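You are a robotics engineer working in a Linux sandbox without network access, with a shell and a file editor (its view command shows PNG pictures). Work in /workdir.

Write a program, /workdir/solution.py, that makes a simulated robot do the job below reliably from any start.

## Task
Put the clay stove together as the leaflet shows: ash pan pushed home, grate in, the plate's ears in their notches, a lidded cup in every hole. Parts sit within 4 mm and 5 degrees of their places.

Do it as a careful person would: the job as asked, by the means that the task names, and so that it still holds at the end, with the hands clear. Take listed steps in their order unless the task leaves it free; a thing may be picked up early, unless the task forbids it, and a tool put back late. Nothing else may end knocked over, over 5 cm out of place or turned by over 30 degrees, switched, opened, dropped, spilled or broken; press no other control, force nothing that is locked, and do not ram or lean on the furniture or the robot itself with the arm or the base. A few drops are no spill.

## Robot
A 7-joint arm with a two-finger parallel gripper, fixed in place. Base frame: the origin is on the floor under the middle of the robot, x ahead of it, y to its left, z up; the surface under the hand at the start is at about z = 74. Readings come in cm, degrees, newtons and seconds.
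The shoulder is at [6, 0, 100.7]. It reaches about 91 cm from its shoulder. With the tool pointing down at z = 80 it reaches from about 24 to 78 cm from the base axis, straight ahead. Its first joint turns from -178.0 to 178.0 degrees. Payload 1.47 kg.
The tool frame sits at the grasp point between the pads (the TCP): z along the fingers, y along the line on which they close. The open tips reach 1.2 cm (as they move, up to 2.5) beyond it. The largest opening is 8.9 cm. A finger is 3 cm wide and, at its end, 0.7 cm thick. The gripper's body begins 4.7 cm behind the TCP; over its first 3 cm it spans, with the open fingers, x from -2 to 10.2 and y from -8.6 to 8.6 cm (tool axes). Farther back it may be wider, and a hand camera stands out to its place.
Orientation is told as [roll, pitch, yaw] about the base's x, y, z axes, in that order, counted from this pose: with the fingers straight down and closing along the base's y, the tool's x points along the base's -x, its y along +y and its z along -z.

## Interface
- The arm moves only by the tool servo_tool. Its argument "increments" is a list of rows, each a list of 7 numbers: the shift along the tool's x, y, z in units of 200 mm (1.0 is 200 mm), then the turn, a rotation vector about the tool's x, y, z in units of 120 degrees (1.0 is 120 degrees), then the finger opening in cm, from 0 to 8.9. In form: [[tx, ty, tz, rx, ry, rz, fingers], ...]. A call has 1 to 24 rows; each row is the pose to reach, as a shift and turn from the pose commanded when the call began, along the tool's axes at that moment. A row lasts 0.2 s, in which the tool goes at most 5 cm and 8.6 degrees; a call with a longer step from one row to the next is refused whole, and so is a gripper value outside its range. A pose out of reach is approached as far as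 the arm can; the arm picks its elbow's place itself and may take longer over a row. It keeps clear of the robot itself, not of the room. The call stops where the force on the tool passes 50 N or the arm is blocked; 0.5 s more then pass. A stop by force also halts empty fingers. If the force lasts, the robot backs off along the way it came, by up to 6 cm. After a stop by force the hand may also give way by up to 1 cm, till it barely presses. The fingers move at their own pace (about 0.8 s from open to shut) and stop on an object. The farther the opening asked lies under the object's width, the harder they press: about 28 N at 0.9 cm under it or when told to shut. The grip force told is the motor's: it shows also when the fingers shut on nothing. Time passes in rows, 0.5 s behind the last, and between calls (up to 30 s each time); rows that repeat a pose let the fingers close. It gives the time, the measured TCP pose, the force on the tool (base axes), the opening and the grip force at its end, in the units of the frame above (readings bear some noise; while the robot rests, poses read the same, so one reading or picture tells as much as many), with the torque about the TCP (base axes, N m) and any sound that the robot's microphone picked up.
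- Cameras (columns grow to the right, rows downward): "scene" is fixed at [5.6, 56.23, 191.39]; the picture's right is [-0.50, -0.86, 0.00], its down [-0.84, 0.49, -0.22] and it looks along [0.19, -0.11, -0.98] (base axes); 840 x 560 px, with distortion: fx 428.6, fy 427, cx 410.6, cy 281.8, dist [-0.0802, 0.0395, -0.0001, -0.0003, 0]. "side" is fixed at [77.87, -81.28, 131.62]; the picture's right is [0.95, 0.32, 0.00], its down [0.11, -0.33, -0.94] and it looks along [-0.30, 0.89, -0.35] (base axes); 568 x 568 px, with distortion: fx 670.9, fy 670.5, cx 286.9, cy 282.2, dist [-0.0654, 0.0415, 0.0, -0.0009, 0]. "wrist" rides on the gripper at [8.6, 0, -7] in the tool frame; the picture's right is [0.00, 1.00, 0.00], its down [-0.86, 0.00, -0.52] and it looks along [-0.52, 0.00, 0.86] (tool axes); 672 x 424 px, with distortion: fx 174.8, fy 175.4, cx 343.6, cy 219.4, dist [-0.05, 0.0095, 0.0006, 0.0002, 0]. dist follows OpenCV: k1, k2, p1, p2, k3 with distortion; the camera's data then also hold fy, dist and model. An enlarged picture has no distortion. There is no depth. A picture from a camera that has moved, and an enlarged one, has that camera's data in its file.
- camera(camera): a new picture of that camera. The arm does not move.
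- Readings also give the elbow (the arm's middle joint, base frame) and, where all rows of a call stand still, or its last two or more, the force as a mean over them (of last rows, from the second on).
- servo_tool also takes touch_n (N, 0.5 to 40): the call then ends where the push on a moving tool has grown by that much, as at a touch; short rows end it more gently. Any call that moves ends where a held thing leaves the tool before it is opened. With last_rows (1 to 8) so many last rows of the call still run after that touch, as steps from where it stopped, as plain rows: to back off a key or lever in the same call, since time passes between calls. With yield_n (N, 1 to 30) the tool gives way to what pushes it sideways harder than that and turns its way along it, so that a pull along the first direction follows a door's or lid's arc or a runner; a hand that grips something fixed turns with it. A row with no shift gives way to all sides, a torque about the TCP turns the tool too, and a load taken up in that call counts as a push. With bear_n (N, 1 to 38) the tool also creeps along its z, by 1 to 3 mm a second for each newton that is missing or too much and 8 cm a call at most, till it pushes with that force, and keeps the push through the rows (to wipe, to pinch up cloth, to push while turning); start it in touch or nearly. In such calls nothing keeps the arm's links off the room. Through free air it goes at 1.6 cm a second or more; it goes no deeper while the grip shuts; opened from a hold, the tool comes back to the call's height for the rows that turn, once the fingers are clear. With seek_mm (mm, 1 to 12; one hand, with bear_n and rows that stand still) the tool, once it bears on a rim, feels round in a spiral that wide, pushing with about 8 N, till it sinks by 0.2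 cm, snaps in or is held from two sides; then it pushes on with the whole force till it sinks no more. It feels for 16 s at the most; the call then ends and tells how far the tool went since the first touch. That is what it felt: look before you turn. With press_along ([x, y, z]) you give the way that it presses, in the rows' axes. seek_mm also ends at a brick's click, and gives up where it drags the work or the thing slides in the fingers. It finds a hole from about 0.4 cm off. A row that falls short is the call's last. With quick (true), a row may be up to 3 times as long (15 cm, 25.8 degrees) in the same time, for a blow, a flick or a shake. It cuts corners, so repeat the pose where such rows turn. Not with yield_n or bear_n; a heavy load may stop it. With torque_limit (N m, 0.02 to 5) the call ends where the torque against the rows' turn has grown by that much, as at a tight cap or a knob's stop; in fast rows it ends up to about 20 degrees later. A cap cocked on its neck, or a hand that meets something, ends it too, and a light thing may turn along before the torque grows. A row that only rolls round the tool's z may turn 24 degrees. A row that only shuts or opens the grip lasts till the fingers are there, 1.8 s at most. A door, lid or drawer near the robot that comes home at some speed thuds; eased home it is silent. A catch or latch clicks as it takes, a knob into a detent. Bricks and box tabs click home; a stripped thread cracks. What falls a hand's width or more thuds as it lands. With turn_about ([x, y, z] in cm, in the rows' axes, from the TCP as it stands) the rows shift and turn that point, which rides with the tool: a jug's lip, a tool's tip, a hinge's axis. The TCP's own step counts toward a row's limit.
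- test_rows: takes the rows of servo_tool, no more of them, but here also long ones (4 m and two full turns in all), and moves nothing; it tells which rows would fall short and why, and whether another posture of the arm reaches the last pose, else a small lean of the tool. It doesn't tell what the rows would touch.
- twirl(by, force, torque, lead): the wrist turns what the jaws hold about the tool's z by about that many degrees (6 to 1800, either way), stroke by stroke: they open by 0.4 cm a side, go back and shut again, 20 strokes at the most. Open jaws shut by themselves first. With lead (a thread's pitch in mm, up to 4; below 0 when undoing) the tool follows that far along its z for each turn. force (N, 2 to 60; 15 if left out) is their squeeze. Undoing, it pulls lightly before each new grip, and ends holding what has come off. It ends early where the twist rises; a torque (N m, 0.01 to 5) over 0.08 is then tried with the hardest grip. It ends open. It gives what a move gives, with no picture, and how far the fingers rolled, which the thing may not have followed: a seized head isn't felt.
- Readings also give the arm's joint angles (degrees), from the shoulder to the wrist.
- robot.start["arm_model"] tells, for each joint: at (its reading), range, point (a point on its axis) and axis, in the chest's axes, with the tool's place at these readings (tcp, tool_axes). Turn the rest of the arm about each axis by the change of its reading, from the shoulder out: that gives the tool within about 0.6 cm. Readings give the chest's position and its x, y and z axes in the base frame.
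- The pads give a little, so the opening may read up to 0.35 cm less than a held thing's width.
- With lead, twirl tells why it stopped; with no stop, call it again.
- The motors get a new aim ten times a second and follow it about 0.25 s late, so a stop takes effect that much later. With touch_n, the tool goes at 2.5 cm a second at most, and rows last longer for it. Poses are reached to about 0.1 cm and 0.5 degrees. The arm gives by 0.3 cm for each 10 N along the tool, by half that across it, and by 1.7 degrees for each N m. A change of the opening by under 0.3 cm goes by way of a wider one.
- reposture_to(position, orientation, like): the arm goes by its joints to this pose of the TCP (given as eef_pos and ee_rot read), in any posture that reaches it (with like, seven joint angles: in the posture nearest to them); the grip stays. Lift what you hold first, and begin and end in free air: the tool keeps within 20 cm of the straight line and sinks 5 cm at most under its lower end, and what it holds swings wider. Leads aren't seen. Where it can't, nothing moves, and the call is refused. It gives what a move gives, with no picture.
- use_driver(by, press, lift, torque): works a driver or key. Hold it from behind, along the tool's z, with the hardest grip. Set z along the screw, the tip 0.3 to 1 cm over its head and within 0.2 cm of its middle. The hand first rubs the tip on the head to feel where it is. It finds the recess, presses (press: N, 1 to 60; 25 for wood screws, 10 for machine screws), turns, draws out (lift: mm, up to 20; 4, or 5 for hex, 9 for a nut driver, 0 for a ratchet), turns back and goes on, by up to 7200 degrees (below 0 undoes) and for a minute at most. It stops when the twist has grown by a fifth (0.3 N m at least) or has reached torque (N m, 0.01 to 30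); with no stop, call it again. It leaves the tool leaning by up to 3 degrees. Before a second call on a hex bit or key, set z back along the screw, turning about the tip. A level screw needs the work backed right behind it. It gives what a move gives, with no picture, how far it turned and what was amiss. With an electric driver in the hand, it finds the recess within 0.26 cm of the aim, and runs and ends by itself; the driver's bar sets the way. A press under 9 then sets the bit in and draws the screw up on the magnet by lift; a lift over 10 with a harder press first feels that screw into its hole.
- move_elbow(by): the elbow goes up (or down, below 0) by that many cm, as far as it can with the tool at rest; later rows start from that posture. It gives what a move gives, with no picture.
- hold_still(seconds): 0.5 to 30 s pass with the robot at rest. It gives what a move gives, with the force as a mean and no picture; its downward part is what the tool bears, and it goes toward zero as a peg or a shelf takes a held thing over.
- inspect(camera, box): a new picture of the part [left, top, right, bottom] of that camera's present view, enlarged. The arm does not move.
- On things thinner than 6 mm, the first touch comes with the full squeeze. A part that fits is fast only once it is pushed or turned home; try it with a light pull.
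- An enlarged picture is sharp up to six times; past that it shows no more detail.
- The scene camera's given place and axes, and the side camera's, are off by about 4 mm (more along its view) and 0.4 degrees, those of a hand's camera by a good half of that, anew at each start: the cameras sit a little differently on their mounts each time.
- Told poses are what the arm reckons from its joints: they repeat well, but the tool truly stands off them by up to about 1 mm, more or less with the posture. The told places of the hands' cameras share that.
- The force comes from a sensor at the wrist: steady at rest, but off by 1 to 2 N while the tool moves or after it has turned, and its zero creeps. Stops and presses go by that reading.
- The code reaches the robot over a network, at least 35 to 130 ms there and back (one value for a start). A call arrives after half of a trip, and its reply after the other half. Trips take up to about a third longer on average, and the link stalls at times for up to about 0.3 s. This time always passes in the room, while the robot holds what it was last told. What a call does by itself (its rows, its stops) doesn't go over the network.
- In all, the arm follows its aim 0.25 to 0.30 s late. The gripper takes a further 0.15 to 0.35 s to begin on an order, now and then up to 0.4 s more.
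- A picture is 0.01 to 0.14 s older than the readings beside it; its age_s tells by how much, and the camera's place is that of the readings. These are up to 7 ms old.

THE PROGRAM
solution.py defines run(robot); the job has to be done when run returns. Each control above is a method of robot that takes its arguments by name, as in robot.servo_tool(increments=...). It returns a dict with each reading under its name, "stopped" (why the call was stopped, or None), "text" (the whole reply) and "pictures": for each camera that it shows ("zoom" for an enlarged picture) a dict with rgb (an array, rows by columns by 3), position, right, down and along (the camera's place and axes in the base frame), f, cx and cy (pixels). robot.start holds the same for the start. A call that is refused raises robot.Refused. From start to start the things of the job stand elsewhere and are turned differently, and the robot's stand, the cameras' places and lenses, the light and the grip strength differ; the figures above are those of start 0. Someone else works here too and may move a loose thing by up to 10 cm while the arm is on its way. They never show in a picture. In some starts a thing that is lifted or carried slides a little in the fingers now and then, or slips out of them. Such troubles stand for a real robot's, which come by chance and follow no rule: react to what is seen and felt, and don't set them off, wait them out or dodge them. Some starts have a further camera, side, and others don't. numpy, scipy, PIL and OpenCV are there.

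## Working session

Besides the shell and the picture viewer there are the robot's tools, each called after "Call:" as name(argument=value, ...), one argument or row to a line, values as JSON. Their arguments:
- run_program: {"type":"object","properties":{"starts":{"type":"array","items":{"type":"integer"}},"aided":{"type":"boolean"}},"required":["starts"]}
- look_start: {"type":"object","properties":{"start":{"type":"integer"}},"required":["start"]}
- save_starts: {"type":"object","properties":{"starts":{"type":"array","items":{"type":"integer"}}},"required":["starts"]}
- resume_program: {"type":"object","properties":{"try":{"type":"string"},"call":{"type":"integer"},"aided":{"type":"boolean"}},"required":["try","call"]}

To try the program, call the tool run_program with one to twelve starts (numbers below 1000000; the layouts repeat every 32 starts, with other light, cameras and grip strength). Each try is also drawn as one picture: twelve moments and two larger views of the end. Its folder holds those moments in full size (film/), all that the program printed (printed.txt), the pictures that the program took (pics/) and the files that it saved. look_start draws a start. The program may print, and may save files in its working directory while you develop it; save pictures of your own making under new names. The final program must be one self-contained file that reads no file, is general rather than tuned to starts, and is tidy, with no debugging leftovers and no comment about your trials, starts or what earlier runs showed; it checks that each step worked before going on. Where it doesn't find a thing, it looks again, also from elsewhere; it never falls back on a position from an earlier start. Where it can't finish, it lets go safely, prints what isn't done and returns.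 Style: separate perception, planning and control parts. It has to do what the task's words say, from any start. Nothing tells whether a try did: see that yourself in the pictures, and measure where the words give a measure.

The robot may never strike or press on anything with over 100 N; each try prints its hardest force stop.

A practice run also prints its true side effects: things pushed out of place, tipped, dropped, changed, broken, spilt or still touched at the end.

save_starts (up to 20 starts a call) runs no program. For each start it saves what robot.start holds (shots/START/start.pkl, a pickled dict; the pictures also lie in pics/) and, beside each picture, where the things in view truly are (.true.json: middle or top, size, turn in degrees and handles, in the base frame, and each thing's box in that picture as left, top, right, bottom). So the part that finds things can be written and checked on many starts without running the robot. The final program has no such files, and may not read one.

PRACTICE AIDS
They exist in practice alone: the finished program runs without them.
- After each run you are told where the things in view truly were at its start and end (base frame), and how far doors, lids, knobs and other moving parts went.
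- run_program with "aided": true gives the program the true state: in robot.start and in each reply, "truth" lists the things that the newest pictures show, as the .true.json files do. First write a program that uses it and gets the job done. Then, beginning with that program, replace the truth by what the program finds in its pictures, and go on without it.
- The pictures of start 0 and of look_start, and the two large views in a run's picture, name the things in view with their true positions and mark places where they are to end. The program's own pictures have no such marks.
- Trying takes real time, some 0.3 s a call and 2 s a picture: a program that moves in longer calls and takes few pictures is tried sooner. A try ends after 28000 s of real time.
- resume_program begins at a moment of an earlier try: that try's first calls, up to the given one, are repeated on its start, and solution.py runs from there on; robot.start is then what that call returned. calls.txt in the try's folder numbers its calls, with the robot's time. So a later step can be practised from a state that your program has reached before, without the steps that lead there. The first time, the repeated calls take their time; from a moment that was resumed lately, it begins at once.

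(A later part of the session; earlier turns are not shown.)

Call:
run_program(
  starts=[203,204,205,206,207,208,209,210,211,212,213],
  aided=true,
)

```text
start 203: the program ran to its end; ended at 655 s after 413 calls; force stops 0; side effects: none; picture: runs/033_start203/film.png
truly, at the start (base frame, cm): clay stove middle [45.3, 40.9, 79.3], turned -44.0 degrees; ash pan middle [16.0, 56.4, 75.6], turned 64.0 degrees; fire grate middle [29.8, 26.7, 75.7], turned -136.0 degrees; mould plate middle [33.8, 73.2, 76.2], turned 140.0 degrees; clay cake cup middle [68.0, 34.4, 75.2], turned 42.0 degrees; clay cup lid middle [73.7, 25.6, 75.7], turned -97.0 degrees; clay cake cup middle [75.4, 3.2, 75.2], turned 178.0 degrees; clay cup lid middle [43.3, 12.7, 75.7], turned -51.0 degrees; clay cake cup middle [66.6, -2.1, 75.2], turned 43.0 degrees; clay cup lid middle [60.5, 11.9, 75.7], turned 18.0 degrees; clay cake cup middle [59.9, 27.1, 75.2], turned -52.0 degrees; clay cup lid middle [53.9, 17.6, 75.7], turned 74.0 degrees; clay cake cup middle [67.8, 17.1, 75.2], turned -157.0 degrees; clay cup lid middle [56.4, 1.5, 75.7], turned -13.0 degrees; clay cake cup middle [89.1, 12.3, 75.2], turned -144.0 degrees; clay cup lid middle [36.5, 16.9, 75.7], turned 141.0 degrees
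truly, at the end (base frame, cm): clay stove middle [45.3, 40.9, 79.3], turned -44.0 degrees; ash pan middle [41.4, 37.0, 76.2], turned -43.0 degrees; fire grate middle [45.3, 41.0, 80.7], turned 178.0 degrees; mould plate middle [45.3, 40.9, 85.9], turned 136.0 degrees; clay cake cup middle [51.9, 39.2, 85.1], turned 118.0 degrees; clay cup lid middle [50.0, 45.9, 87.4], turned -65.0 degrees; clay cake cup middle [40.6, 36.0, 85.1], turned 150.0 degrees; clay cup lid middle [47.2, 34.3, 87.4], turned -35.0 degrees; clay cake cup middle [38.6, 42.5, 85.1], turned 89.0 degrees; clay cup lid middle [38.6, 42.5, 87.4], turned 65.0 degrees; clay cake cup middle [43.3, 47.4, 85.1], turned -65.0 degrees; clay cup lid middle [43.4, 47.4, 87.4], turned 105.0 degrees; clay cake cup middle [47.2, 34.3, 85.1], turned -126.0 degrees; clay cup lid middle [40.5, 36.0, 87.4], turned 33.0 degrees; clay cake cup middle [50.0, 45.9, 85.1], turned -111.0 degrees; clay cup lid middle [51.8, 39.1, 87.4], turned 156.0 degrees
The stove is put together.

start 204: the program ran to its end; ended at 661 s after 425 calls; force stops 0; side effects: none; picture: runs/033_start204/film.png
truly, at the start (base frame, cm): clay stove middle [38.0, 48.4, 79.3], turned -47.0 degrees; ash pan middle [-3.0, 75.2, 75.6], turned -131.0 degrees; fire grate middle [10.0, 58.2, 75.7], turned 132.0 degrees; mould plate middle [24.9, 76.5, 76.2], turned 39.0 degrees; clay cake cup middle [31.1, 28.9, 75.2], turned -62.0 degrees; clay cup lid middle [41.6, 14.1, 75.7], turned -122.0 degrees; clay cake cup middle [57.1, 39.5, 75.2], turned -168.0 degrees; clay cup lid middle [67.9, 31.6, 75.7], turned 151.0 degrees; clay cake cup middle [69.1, 4.2, 75.2], turned -49.0 degrees; clay cup lid middle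 [73.2, 11.5, 75.7], turned 78.0 degrees; clay cake cup middle [46.7, 25.9, 75.2], turned 164.0 degrees; clay cup lid middle [18.0, 40.8, 75.7], turned 22.0 degrees; clay cake cup middle [34.9, 21.2, 75.2], turned 53.0 degrees; clay cup lid middle [50.6, 11.3, 75.7], turned 54.0 degrees; clay cake cup middle [61.4, 18.4, 75.2], turned -54.0 degrees; clay cup lid middle [60.5, -0.5, 75.7], turned -167.0 degrees
truly, at the end (base frame, cm): clay stove middle [38.0, 48.4, 79.3], turned -47.0 degrees; ash pan middle [33.9, 44.7, 76.2], turned -47.0 degrees; fire grate middle [37.9, 48.4, 80.7], turned 100.0 degrees; mould plate middle [38.0, 48.5, 85.9], turned -47.0 degrees; clay cake cup middle [36.5, 55.0, 85.1], turned 74.0 degrees; clay cup lid middle [44.5, 46.4, 87.4], turned -94.0 degrees; clay cake cup middle [42.9, 53.0, 85.1], turned -156.0 degrees; clay cup lid middle [36.5, 55.0, 87.4], turned 180.0 degrees; clay cake cup middle [32.9, 43.9, 85.1], turned 57.0 degrees; clay cup lid middle [39.4, 41.7, 87.4], turned 120.0 degrees; clay cake cup middle [44.5, 46.4, 85.1], turned -139.0 degrees; clay cup lid middle [42.8, 53.0, 87.4], turned 6.0 degrees; clay cake cup middle [31.5, 50.5, 85.1], turned 70.0 degrees; clay cup lid middle [31.4, 50.4, 87.4], turned 97.0 degrees; clay cake cup middle [39.4, 41.7, 85.1], turned -28.0 degrees; clay cup lid middle [32.8, 43.9, 87.4], turned -109.0 degrees
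The stove is put together.

start 205: the program ran to its end; ended at 628 s after 414 calls; force stops 0; side effects: none; picture: runs/033_start205/film.png
truly, at the start (base frame, cm): clay stove middle [45.7, 38.8, 79.3], turned -38.0 degrees; ash pan middle [9.0, 66.1, 75.6], turned -137.0 degrees; fire grate middle [20.8, 50.3, 75.7], turned 133.0 degrees; mould plate middle [35.1, 71.7, 76.2], turned 143.0 degrees; clay cake cup middle [63.8, 28.3, 75.2], turned -48.0 degrees; clay cup lid middle [48.6, 15.9, 75.7], turned -143.0 degrees; clay cake cup middle [72.9, 22.8, 75.2], turned -35.0 degrees; clay cup lid middle [71.7, 11.6, 75.7], turned 156.0 degrees; clay cake cup middle [80.5, 18.7, 75.2], turned -37.0 degrees; clay cup lid middle [61.2, 12.9, 75.7], turned 139.0 degrees; clay cake cup middle [56.9, 24.5, 75.2], turned -39.0 degrees; clay cup lid middle [38.6, 8.8, 75.7], turned 154.0 degrees; clay cake cup middle [67.1, 0.7, 75.2], turned 94.0 degrees; clay cup lid middle [30.1, 26.7, 75.7], turned -53.0 degrees; clay cake cup middle [81.9, 7.7, 75.2], turned 36.0 degrees; clay cup lid middle [53.3, 4.4, 75.7], turned -67.0 degrees
truly, at the end (base frame, cm): clay stove middle [45.7, 38.8, 79.3], turned -38.0 degrees; ash pan middle [42.4, 34.4, 76.2], turned -39.0 degrees; fire grate middle [45.6, 38.7, 80.7], turned 110.0 degrees; mould plate middle [45.7, 38.6, 85.9], turned 142.0 degrees; clay cake cup middle [48.3, 32.3, 85.1], turned 3.0 degrees; clay cup lid middle [52.6, 37.5, 87.4], turned -123.0 degrees; clay cake cup middle [39.0, 39.6, 85.1], turned -13.0 degrees; clay cup lid middle [41.4, 33.2, 87.4], turned -164.0 degrees; clay cake cup middle [50.0, 43.9, 85.1], turned -2.0 degrees; clay cup lid middle [43.2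, 45.1, 87.4], turned 179.0 degrees; clay cake cup middle [43.3, 45.0, 85.1], turned 29.0 degrees; clay cup lid middle [48.2, 32.2, 87.4], turned 175.0 degrees; clay cake cup middle [41.4, 33.2, 85.1], turned 70.0 degrees; clay cup lid middle [50.0, 44.0, 87.4], turned -103.0 degrees; clay cake cup middle [52.5, 37.6, 85.1], turned 161.0 degrees; clay cup lid middle [39.0, 39.6, 87.4], turned -15.0 degrees
The stove is put together.

start 206: the program ran to its end; ended at 631 s after 412 calls; force stops 0; side effects: none; picture: runs/033_start206/film.png
truly, at the start (base frame, cm): clay stove middle [36.5, 48.5, 79.3], turned -41.0 degrees; ash pan middle [-1.1, 67.0, 75.6], turned 37.0 degrees; fire grate middle [13.2, 46.1, 75.7], turned -49.0 degrees; mould plate middle [24.1, 78.0, 76.2], turned 149.0 degrees; clay cake cup middle [66.3, 14.1, 75.2], turned 156.0 degrees; clay cup lid middle [52.3, 27.6, 75.7], turned 134.0 degrees; clay cake cup middle [56.3, 41.3, 75.2], turned 121.0 degrees; clay cup lid middle [23.3, 33.8, 75.7], turned 160.0 degrees; clay cake cup middle [72.3, 24.1, 75.2], turned 175.0 degrees; clay cup lid middle [43.7, 25.6, 75.7], turned -133.0 degrees; clay cake cup middle [50.0, 35.6, 75.2], turned -40.0 degrees; clay cup lid middle [29.9, 26.0, 75.7], turned -41.0 degrees; clay cake cup middle [60.2, 29.9, 75.2], turned -40.0 degrees; clay cup lid middle [37.9, 17.7, 75.7], turned -7.0 degrees; clay cake cup middle [56.8, 4.5, 75.2], turned 120.0 degrees; clay cup lid middle [53.5, 17.8, 75.7], turned 150.0 degrees
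truly, at the end (base frame, cm): clay stove middle [36.5, 48.5, 79.3], turned -41.0 degrees; ash pan middle [32.9, 44.3, 76.2], turned -41.0 degrees; fire grate middle [36.5, 48.6, 80.7], turned -74.0 degrees; mould plate middle [36.5, 48.6, 85.9], turned 139.0 degrees; clay cake cup middle [38.5, 42.2, 85.1], turned -152.0 degrees; clay cup lid middle [29.8, 49.9, 87.4], turned 174.0 degrees; clay cake cup middle [34.3, 55.1, 85.1], turned 78.0 degrees; clay cup lid middle [34.2, 55.1, 87.4], turned 112.0 degrees; clay cake cup middle [29.8, 50.0, 85.1], turned -165.0 degrees; clay cup lid middle [43.1, 47.2, 87.4], turned -117.0 degrees; clay cake cup middle [40.9, 53.8, 85.1], turned 23.0 degrees; clay cup lid middle [40.9, 53.8, 87.4], turned -24.0 degrees; clay cake cup middle [43.1, 47.3, 85.1], turned 40.0 degrees; clay cup lid middle [38.6, 42.2, 87.4], turned 15.0 degrees; clay cake cup middle [31.9, 43.6, 85.1], turned -132.0 degrees; clay cup lid middle [32.0, 43.6, 87.4], turned -173.0 degrees
cups: the arm did not arrive: stopped in row 8: the held thing left the tool
The stove is put together.

start 207: the program ran to its end; ended at 594 s after 384 calls; force stops 0; side effects: none; picture: runs/033_start207/film.png
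truly, at the start (base frame, cm): clay stove middle [35.4, 49.5, 79.3], turned -45.0 degrees; ash pan middle [-1.1, 60.7, 75.6], turned 46.0 degrees; fire grate middle [12.1, 47.5, 75.7], turned -52.0 degrees; mould plate middle [11.5, 79.9, 76.2], turned 27.0 degrees; clay cake cup middle [44.7, 22.9, 75.2], turned 60.0 degrees; clay cup lid middle [31.3, 24.1, 75.7], turned -38.0 degrees; clay cake cup middle [59.3, 35.0, 75.2], turned -21.0 degrees; clay cup lid middle [74.3, 21.6, 75.7], turned -37.0 degrees; clay cake cup middle [67.1, 29.4, 75.2], turned -35.0 degrees; clay cup lid middle [51.6, 17.0, 75.7], turned -45.0 degrees; clay cake cup middle [46.6, 34.7, 75.2], turned -99.0 degrees; clay cup lid middle [19.4, 37.2, 75.7], turned -59.0 degrees; clay cake cup middle [52.4, 26.4, 75.2], turned 128.0 degrees; clay cup lid middle [37.8, 17.8, 75.7], turned 63.0 degrees; clay cake cup middle [61.2, 17.6, 75.2], turned -140.0 degrees; clay cup lid middle [54.6, 6.7, 75.7], turned 68.0 degrees
truly, at the end (base frame, cm): clay stove middle [35.4, 49.5, 79.3], turned -45.0 degrees; ash pan middle [31.4, 45.6, 76.2], turned -45.0 degrees; fire grate middle [35.4, 49.6, 80.7], turned -82.0 degrees; mould plate middle [35.3, 49.6, 85.9], turned -45.0 degrees; clay cake cup middle [41.9, 47.9, 85.1], turned 135.0 degrees; clay cup lid middle [33.6, 56.3, 87.4], turned -21.0 degrees; clay cake cup middle [33.6, 56.2, 85.1], turned 68.0 degrees; clay cup lid middle [28.8, 51.5, 87.4], turned 9.0 degrees; clay cake cup middle [37.1, 43.0, 85.1], turned 25.0 degrees; clay cup lid middle [37.1, 43.0, 87.4], turned -19.0 degrees; clay cake cup middle [40.1, 54.4, 85.1], turned -11.0 degrees; clay cup lid middle [40.2, 54.4, 87.4], turned -84.0 degrees; clay cake cup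 middle [28.8, 51.5, 85.1], turned 142.0 degrees; clay cup lid middle [42.0, 47.8, 87.4], turned 90.0 degrees; clay cake cup middle [30.5, 44.8, 85.1], turned -50.0 degrees; clay cup lid middle [30.4, 44.9, 87.4], turned 132.0 degrees
The stove is put together.

start 208: the program ran to its end; ended at 617 s after 398 calls; force stops 0; side effects: none; picture: runs/033_start208/film.png
truly, at the start (base frame, cm): clay stove middle [50.0, 15.0, 79.3], turned -90.0 degrees; ash pan middle [38.2, 64.5, 75.6], turned 10.0 degrees; fire grate middle [31.8, 37.5, 75.7], turned -15.0 degrees; mould plate middle [69.3, 47.0, 76.2], turned 32.0 degrees; clay cake cup middle [59.2, -6.7, 75.2], turned -73.0 degrees; clay cup lid middle [38.0, -31.7, 75.7], turned -134.0 degrees; clay cake cup middle [56.9, -23.5, 75.2], turned 96.0 degrees; clay cup lid middle [29.9, 18.0, 75.7], turned 74.0 degrees; clay cake cup middle [63.8, -34.7, 75.2], turned -79.0 degrees; clay cup lid middle [39.9, -22.5, 75.7], turned 121.0 degrees; clay cake cup middle [47.2, -3.8, 75.2], turned 165.0 degrees; clay cup lid middle [30.0, 1.6, 75.7], turned -78.0 degrees; clay cake cup middle [49.7, -14.0, 75.2], turned 15.0 degrees; clay cup lid middle [29.9, -8.5, 75.7], turned -107.0 degrees; clay cake cup middle [48.9, -28.4, 75.2], turned -172.0 degrees; clay cup lid middle [28.0, -18.4, 75.7], turned 128.0 degrees
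truly, at the end (base frame, cm): clay stove middle [50.0, 15.0, 79.3], turned -90.0 degrees; ash pan middle [44.5, 15.1, 76.2], turned -90.0 degrees; fire grate middle [50.0, 15.0, 80.7], turned -60.0 degrees; mould plate middle [50.0, 15.0, 85.9], turned 90.0 degrees; clay cake cup middle [53.3, 21.0, 85.1], turned 6.0 degrees; clay cup lid middle [43.2, 15.1, 87.4], turned -74.0 degrees; clay cake cup middle [46.7, 21.0, 85.1], turned 125.0 degrees; clay cup lid middle [56.8, 15.0, 87.4], turned 43.0 degrees; clay cake cup middle [43.1, 15.1, 85.1], turned 26.0 degrees; clay cup lid middle [46.6, 20.9, 87.4], turned 179.0 degrees; clay cake cup middle [56.8, 15.0, 85.1], turned -106.0 degrees; clay cup lid middle [53.2, 21.0, 87.4], turned -62.0 degrees; clay cake cup middle [53.4, 9.2, 85.1], turned 90.0 degrees; clay cup lid middle [53.4, 9.2, 87.4], turned -76.0 degrees; clay cake cup middle [46.6, 9.1, 85.1], turned -117.0 degrees; clay cup lid middle [46.5, 9.1, 87.4], turned -178.0 degrees
cups: the arm did not arrive: stopped in row 9: the held thing left the tool
The stove is put together.

start 209: the program ran to its end; ended at 613 s after 404 calls; force stops 0; side effects: none; picture: runs/033_start209/film.png
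truly, at the start (base frame, cm): clay stove middle [35.2, 43.8, 79.3], turned -45.0 degrees; ash pan middle [-8.2, 62.3, 75.6], turned 16.0 degrees; fire grate middle [10.7, 49.8, 75.7], turned -22.0 degrees; mould plate middle [20.9, 73.9, 76.2], turned 151.0 degrees; clay cake cup middle [48.3, 30.2, 75.2], turned 8.0 degrees; clay cup lid middle [23.7, 27.3, 75.7], turned -126.0 degrees; clay cake cup middle [75.3, 15.7, 75.2], turned 105.0 degrees; clay cup lid middle [58.5, 26.0, 75.7], turned 160.0 degrees; clay cake cup middle [67.8, 23.5, 75.2], turned -40.0 degrees; clay cup lid middle [43.1, 5.8, 75.7], turned -144.0 degrees; clay cake cup middle [59.0, -2.7, 75.2], turned -76.0 degrees; clay cup lid middle [36.0, 21.0, 75.7], turned 142.0 degrees; clay cake cup middle [55.4, 36.5, 75.2], turned -25.0 degrees; clay cup lid middle [67.5, 10.2, 75.7], turned -142.0 degrees; clay cake cup middle [54.5, 16.3, 75.2], turned -47.0 degrees; clay cup lid middle [32.8, 12.2, 75.7], turned -29.0 degrees
truly, at the end (base frame, cm): clay stove middle [35.2, 43.8, 79.3], turned -45.0 degrees; ash pan middle [31.3, 39.9, 76.2], turned -44.0 degrees; fire grate middle [35.3, 43.8, 80.7], turned -54.0 degrees; mould plate middle [35.3, 43.8, 85.9], turned 135.0 degrees; clay cake cup middle [40.0, 48.7, 85.1], turned 68.0 degrees; clay cup lid middle [33.4, 50.4, 87.4], turned -165.0 degrees; clay cake cup middle [37.1, 37.2, 85.1], turned 135.0 degrees; clay cup lid middle [41.9, 42.1, 87.4], turned 178.0 degrees; clay cake cup middle [28.7, 45.6, 85.1], turned -11.0 degrees; clay cup lid middle [37.0, 37.1, 87.4], turned -99.0 degrees; clay cake cup middle [30.5, 39.0, 85.1], turned 44.0 degrees; clay cup lid middle [40.1, 48.7, 87.4], turned 160.0 degrees; clay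 cake cup middle [33.5, 50.4, 85.1], turned 79.0 degrees; clay cup lid middle [30.5, 39.1, 87.4], turned -98.0 degrees; clay cake cup middle [41.9, 42.1, 85.1], turned 29.0 degrees; clay cup lid middle [28.7, 45.5, 87.4], turned 5.0 degrees
The stove is put together.

start 210: the program ran to its end; ended at 624 s after 412 calls; force stops 0; side effects: none; picture: runs/033_start210/film.png
truly, at the start (base frame, cm): clay stove middle [38.0, 48.3, 79.3], turned -49.0 degrees; ash pan middle [4.1, 64.4, 75.6], turned 40.0 degrees; fire grate middle [17.1, 41.7, 75.7], turned -48.0 degrees; mould plate middle [27.4, 78.4, 76.2], turned 140.0 degrees; clay cake cup middle [57.1, 38.1, 75.2], turned -63.0 degrees; clay cup lid middle [47.3, 30.5, 75.7], turned 18.0 degrees; clay cake cup middle [66.2, 33.7, 75.2], turned -56.0 degrees; clay cup lid middle [26.8, 31.0, 75.7], turned 135.0 degrees; clay cake cup middle [74.5, 24.1, 75.2], turned 68.0 degrees; clay cup lid middle [60.3, 4.6, 75.7], turned -152.0 degrees; clay cake cup middle [39.5, 16.9, 75.2], turned 44.0 degrees; clay cup lid middle [33.7, 24.3, 75.7], turned 78.0 degrees; clay cake cup middle [56.8, 24.8, 75.2], turned -54.0 degrees; clay cup lid middle [53.1, 15.7, 75.7], turned -161.0 degrees; clay cake cup middle [69.3, 11.5, 75.2], turned 153.0 degrees; clay cup lid middle [48.0, 4.8, 75.7], turned -53.0 degrees
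truly, at the end (base frame, cm): clay stove middle [38.0, 48.3, 79.3], turned -49.0 degrees; ash pan middle [33.9, 44.5, 76.2], turned -49.0 degrees; fire grate middle [38.0, 48.4, 80.7], turned -61.0 degrees; mould plate middle [38.0, 48.3, 85.9], turned 131.0 degrees; clay cake cup middle [36.7, 55.0, 85.1], turned 24.0 degrees; clay cup lid middle [43.1, 52.8, 87.4], turned 126.0 degrees; clay cake cup middle [39.4, 41.7, 85.1], turned -30.0 degrees; clay cup lid middle [44.6, 46.2, 87.4], turned 84.0 degrees; clay cake cup middle [43.2, 52.7, 85.1], turned 109.0 degrees; clay cup lid middle [32.8, 43.9, 87.4], turned -96.0 degrees; clay cake cup middle [31.6, 50.5, 85.1], turned 72.0 degrees; clay cup lid middle [36.7, 55.0, 87.4], turned 90.0 degrees; clay cake cup middle [44.5, 46.1, 85.1], turned 17.0 degrees; clay cup lid middle [31.6, 50.5, 87.4], turned -112.0 degrees; clay cake cup middle [32.9, 44.0, 85.1], turned -105.0 degrees; clay cup lid middle [39.3, 41.7, 87.4], turned -13.0 degrees
The stove is put together.

start 211: the program ran to its end; ended at 647 s after 428 calls; force stops 0; side effects: none; picture: runs/033_start211/film.png
truly, at the start (base frame, cm): clay stove middle [38.9, -38.9, 79.3], turned -135.0 degrees; ash pan middle [55.6, 0.8, 75.6], turned -44.0 degrees; fire grate middle [42.7, -18.1, 75.7], turned -139.0 degrees; mould plate middle [75.0, -29.0, 76.2], turned -146.0 degrees; clay cake cup middle [25.5, -51.0, 75.2], turned -149.0 degrees; clay cup lid middle [21.4, -59.8, 75.7], turned -158.0 degrees; clay cake cup middle [5.8, -77.1, 75.2], turned 5.0 degrees; clay cup lid middle [16.1, -48.7, 75.7], turned -133.0 degrees; clay cake cup middle [-1.9, -52.0, 75.2], turned 20.0 degrees; clay cup lid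 middle [8.6, -60.6, 75.7], turned 170.0 degrees; clay cake cup middle [25.7, -23.4, 75.2], turned 53.0 degrees; clay cup lid middle [0.6, -66.5, 75.7], turned 15.0 degrees; clay cake cup middle [27.7, -65.7, 75.2], turned 59.0 degrees; clay cup lid middle [4.4, -45.6, 75.7], turned -116.0 degrees; clay cake cup middle [12.8, -70.0, 75.2], turned -133.0 degrees; clay cup lid middle [19.4, -30.2, 75.7], turned -175.0 degrees
truly, at the end (base frame, cm): clay stove middle [38.9, -38.9, 79.3], turned -135.0 degrees; ash pan middle [34.9, -35.0, 76.2], turned -135.0 degrees; fire grate middle [38.9, -38.9, 80.7], turned -154.0 degrees; mould plate middle [39.0, -39.0, 85.9], turned -135.0 degrees; clay cake cup middle [37.3, -45.5, 85.1], turned -149.0 degrees; clay cup lid middle [45.5, -37.2, 87.4], turned -130.0 degrees; clay cake cup middle [43.8, -43.8, 85.1], turned 50.0 degrees; clay cup lid middle [37.3, -45.6, 87.4], turned -105.0 degrees; clay cake cup middle [34.2, -34.2, 85.1], turned 6.0 degrees; clay cup lid middle [40.8, -32.3, 87.4], turned -146.0 degrees; clay cake cup middle [45.6, -37.3, 85.1], turned -50.0 degrees; clay cup lid middle [34.1, -34.2, 87.4], turned 59.0 degrees; clay cake cup middle [32.5, -40.7, 85.1], turned 74.0 degrees; clay cup lid middle [32.5, -40.7, 87.4], turned -89.0 degrees; clay cake cup middle [40.8, -32.3, 85.1], turned -104.0 degrees; clay cup lid middle [43.9, -43.8, 87.4], turned -152.0 degrees
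ash pan: the arm did not arrive: stopped in row 7: the held thing left the tool
The stove is put together.

start 212: the program ran to its end; ended at 605 s after 407 calls; force stops 0; side effects: none; picture: runs/033_start212/film.png
truly, at the start (base frame, cm): clay stove middle [55.0, 20.0, 79.3], turned -90.0 degrees; ash pan middle [41.1, 59.3, 75.6], turned -12.0 degrees; fire grate middle [42.7, 37.7, 75.7], turned -91.0 degrees; mould plate middle [65.3, 56.8, 76.2], turned -7.0 degrees; clay cake cup middle [65.4, 2.8, 75.2], turned -110.0 degrees; clay cup lid middle [50.0, -14.2, 75.7], turned 5.0 degrees; clay cake cup middle [57.0, -4.4, 75.2], turned -88.0 degrees; clay cup lid middle [34.5, 9.8, 75.7], turned -15.0 degrees; clay cake cup middle [63.0, -18.5, 75.2], turned -84.0 degrees; clay cup lid middle [46.1, -4.8, 75.7], turned 41.0 degrees; clay cake cup middle [47.2, -27.3, 75.2], turned -150.0 degrees; clay cup lid middle [33.2, -3.4, 75.7], turned 86.0 degrees; clay cake cup middle [45.1, 3.6, 75.2], turned 91.0 degrees; clay cup lid middle [58.5, -27.5, 75.7], turned -23.0 degrees; clay cake cup middle [33.7, -12.0, 75.2], turned 7.0 degrees; clay cup lid middle [35.1, -25.9, 75.7], turned -12.0 degrees
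truly, at the end (base frame, cm): clay stove middle [55.0, 20.0, 79.3], turned -90.0 degrees; ash pan middle [49.5, 20.1, 76.2], turned -90.0 degrees; fire grate middle [55.0, 20.0, 80.7], turned -115.0 degrees; mould plate middle [54.9, 20.1, 85.9], turned -90.0 degrees; clay cake cup middle [58.5, 25.9, 85.1], turned -6.0 degrees; clay cup lid middle [51.5, 26.1, 87.4], turned 52.0 degrees; clay cake cup middle [58.3, 14.1, 85.1], turned -30.0 degrees; clay cup lid middle [61.7, 20.0, 87.4], turned -1.0 degrees; clay cake cup middle [51.5, 14.2, 85.1], turned -55.0 degrees; clay cup lid middle [58.4, 25.8, 87.4], turned 71.0 degrees; clay cake cup middle [48.2, 20.0, 85.1], turned -45.0 degrees; clay cup lid middle [58.3, 14.1, 87.4], turned 116.0 degrees; clay cake cup middle [61.8, 20.0, 85.1], turned -149.0 degrees; clay cup lid middle [51.5, 14.2, 87.4], turned 22.0 degrees; clay cake cup middle [51.6, 26.1, 85.1], turned 37.0 degrees; clay cup lid middle [48.2, 20.0, 87.4], turned 64.0 degrees
grate: the grate does not stand as expected
grate: the arm did not arrive: stopped in row 8: the held thing left the tool
The stove is put together.

start 213: the program ran to its end; ended at 644 s after 420 calls; force stops 0; side effects: none; picture: runs/033_start213/film.png
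truly, at the start (base frame, cm): clay stove middle [55.0, 0.0, 79.3], turned -90.0 degrees; ash pan middle [37.2, 40.9, 75.6], turned -4.0 degrees; fire grate middle [37.9, 15.8, 75.7], turned -87.0 degrees; mould plate middle [63.3, 30.7, 76.2], turned 23.0 degrees; clay cake cup middle [63.6, -21.1, 75.2], turned -73.0 degrees; clay cup lid middle [36.8, 4.2, 75.7], turned 165.0 degrees; clay cake cup middle [62.4, -29.9, 75.2], turned -115.0 degrees; clay cup lid middle [43.6, -20.4, 75.7], turned 22.0 degrees; clay cake cup middle [64.2, -42.6, 75.2], turned 143.0 degrees; clay cup lid middle [36.0, -40.4, 75.7], turned -90.0 degrees; clay cake cup middle [53.4, -17.0, 75.2], turned -136.0 degrees; clay cup lid middle [32.9, -22.7, 75.7], turned 79.0 degrees; clay cake cup middle [48.5, -29.5, 75.2], turned -30.0 degrees; clay cup lid middle [34.6, -6.4, 75.7], turned -36.0 degrees; clay cake cup middle [48.9, -49.1, 75.2], turned -124.0 degrees; clay cup lid middle [39.2, -31.1, 75.7], turned 99.0 degrees
truly, at the end (base frame, cm): clay stove middle [55.0, 0.0, 79.3], turned -90.0 degrees; ash pan middle [49.5, 0.1, 76.2], turned -90.0 degrees; fire grate middle [55.1, 0.0, 80.7], turned -116.0 degrees; mould plate middle [55.1, 0.0, 85.9], turned -90.0 degrees; clay cake cup middle [58.5, 5.8, 85.1], turned -106.0 degrees; clay cup lid middle [58.5, -5.9, 87.4], turned 125.0 degrees; clay cake cup middle [51.7, -5.9, 85.1], turned -83.0 degrees; clay cup lid middle [58.6, 5.9, 87.4], turned 52.0 degrees; clay cake cup middle [58.5, -5.9, 85.1], turned -112.0 degrees; clay cup lid middle [48.2, 0.2, 87.4], turned -25.0 degrees; clay cake cup middle [61.9, 0.0, 85.1], turned 165.0 degrees; clay cup lid middle [51.8, 5.9, 87.4], turned 134.0 degrees; clay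 cake cup middle [51.8, 5.9, 85.1], turned -8.0 degrees; clay cup lid middle [62.0, 0.0, 87.4], turned -11.0 degrees; clay cake cup middle [48.3, 0.1, 85.1], turned -10.0 degrees; clay cup lid middle [51.6, -5.9, 87.4], turned 126.0 degrees
ash pan: the lid does not stand as expected
The stove is put together.
```

```bash
cd /workdir && python3 dev/acc.py 033; python3 dev/sum.py 033 | cut -c1-220 | head -70
```

```text
pan 11 rms 0.109 [0.1  0.11 0.19 0.2 ]
grate 11 rms 0.091 [0.1  0.11 0.14 0.14]
plate 11 rms 0.113 [0.1  0.14 0.19 0.2 ]
plate yaw 11 rms 0.000 [0. 0. 0. 0.]
cup/stove 66 rms 0.146 [0.13 0.21 0.28 0.28]
cup/plate 66 rms 0.107 [0.09 0.16 0.22 0.22]
lid/stove 66 rms 0.157 [0.11 0.24 0.33 0.39]
lid/plate 66 rms 0.125 [0.1  0.21 0.23 0.24]
lid/cup 66 rms 0.095 [0.1  0.14 0.14 0.15]
runmax 11 rms 0.243 [0.23 0.28 0.38 0.39]
== 033_start203 ['[413 655]  END real 439 cpu 28 pics 109']
   final 15 0 [] [0.1, 0.1, 0, 0.13, 0.18]
== 033_start204 ['[425 660]  END real 443 cpu 26 pics 112']
   final 15 0 [] [0.09, 0.1, 0.1, 0.19, 0.27]
== 033_start205 ['[414 628]  END real 449 cpu 29 pics 112']
   final 15 0 [] [0.11, 0.14, 0.2, 0.28, 0.39]
== 033_start206 ['[412 631]  END real 454 cpu 25 pics 111']
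   [162 272] SETBACK stopped in row 8: the held thing left the tool
   final 15 0 [] [0.05, 0.11, 0.11, 0.27, 0.23]
== 033_start207 ['[384 594]  END real 401 cpu 26 pics 103']
   final 15 0 [] [0.11, 0.1, 0.14, 0.24, 0.28]
== 033_start208 ['[398 617]  END real 415 cpu 27 pics 107']
   [203 329] SETBACK stopped in row 9: the held thing left the tool
   final 15 0 [] [0.1, 0, 0, 0.15, 0.23]
== 033_start209 ['[404 613]  END real 429 cpu 26 pics 108']
   final 15 0 [] [0.02, 0.1, 0.1, 0.15, 0.15]
== 033_start210 ['[412 624]  END real 425 cpu 29 pics 110']
   final 15 0 [] [0.2, 0.11, 0, 0.16, 0.2]
== 033_start211 ['[428 647]  END real 441 cpu 30 pics 115']
   [59 100] SETBACK stopped in row 7: the held thing left the tool
   final 15 0 [] [0.11, 0, 0.14, 0.21, 0.21]
== 033_start212 ['[407 605]  END real 414 cpu 26 pics 112']
   [59 110] SETBACK the grate does not stand as expected
   [78 135] SETBACK stopped in row 8: the held thing left the tool
   final 15 0 [] [0.1, 0, 0.14, 0.21, 0.23]
== 033_start213 ['[420 644]  END real 454 cpu 28 pics 114']
   [42 68] SETBACK the lid does not stand as expected
   final 15 0 [] [0.1, 0.1, 0.1, 0.2, 0.2]
```

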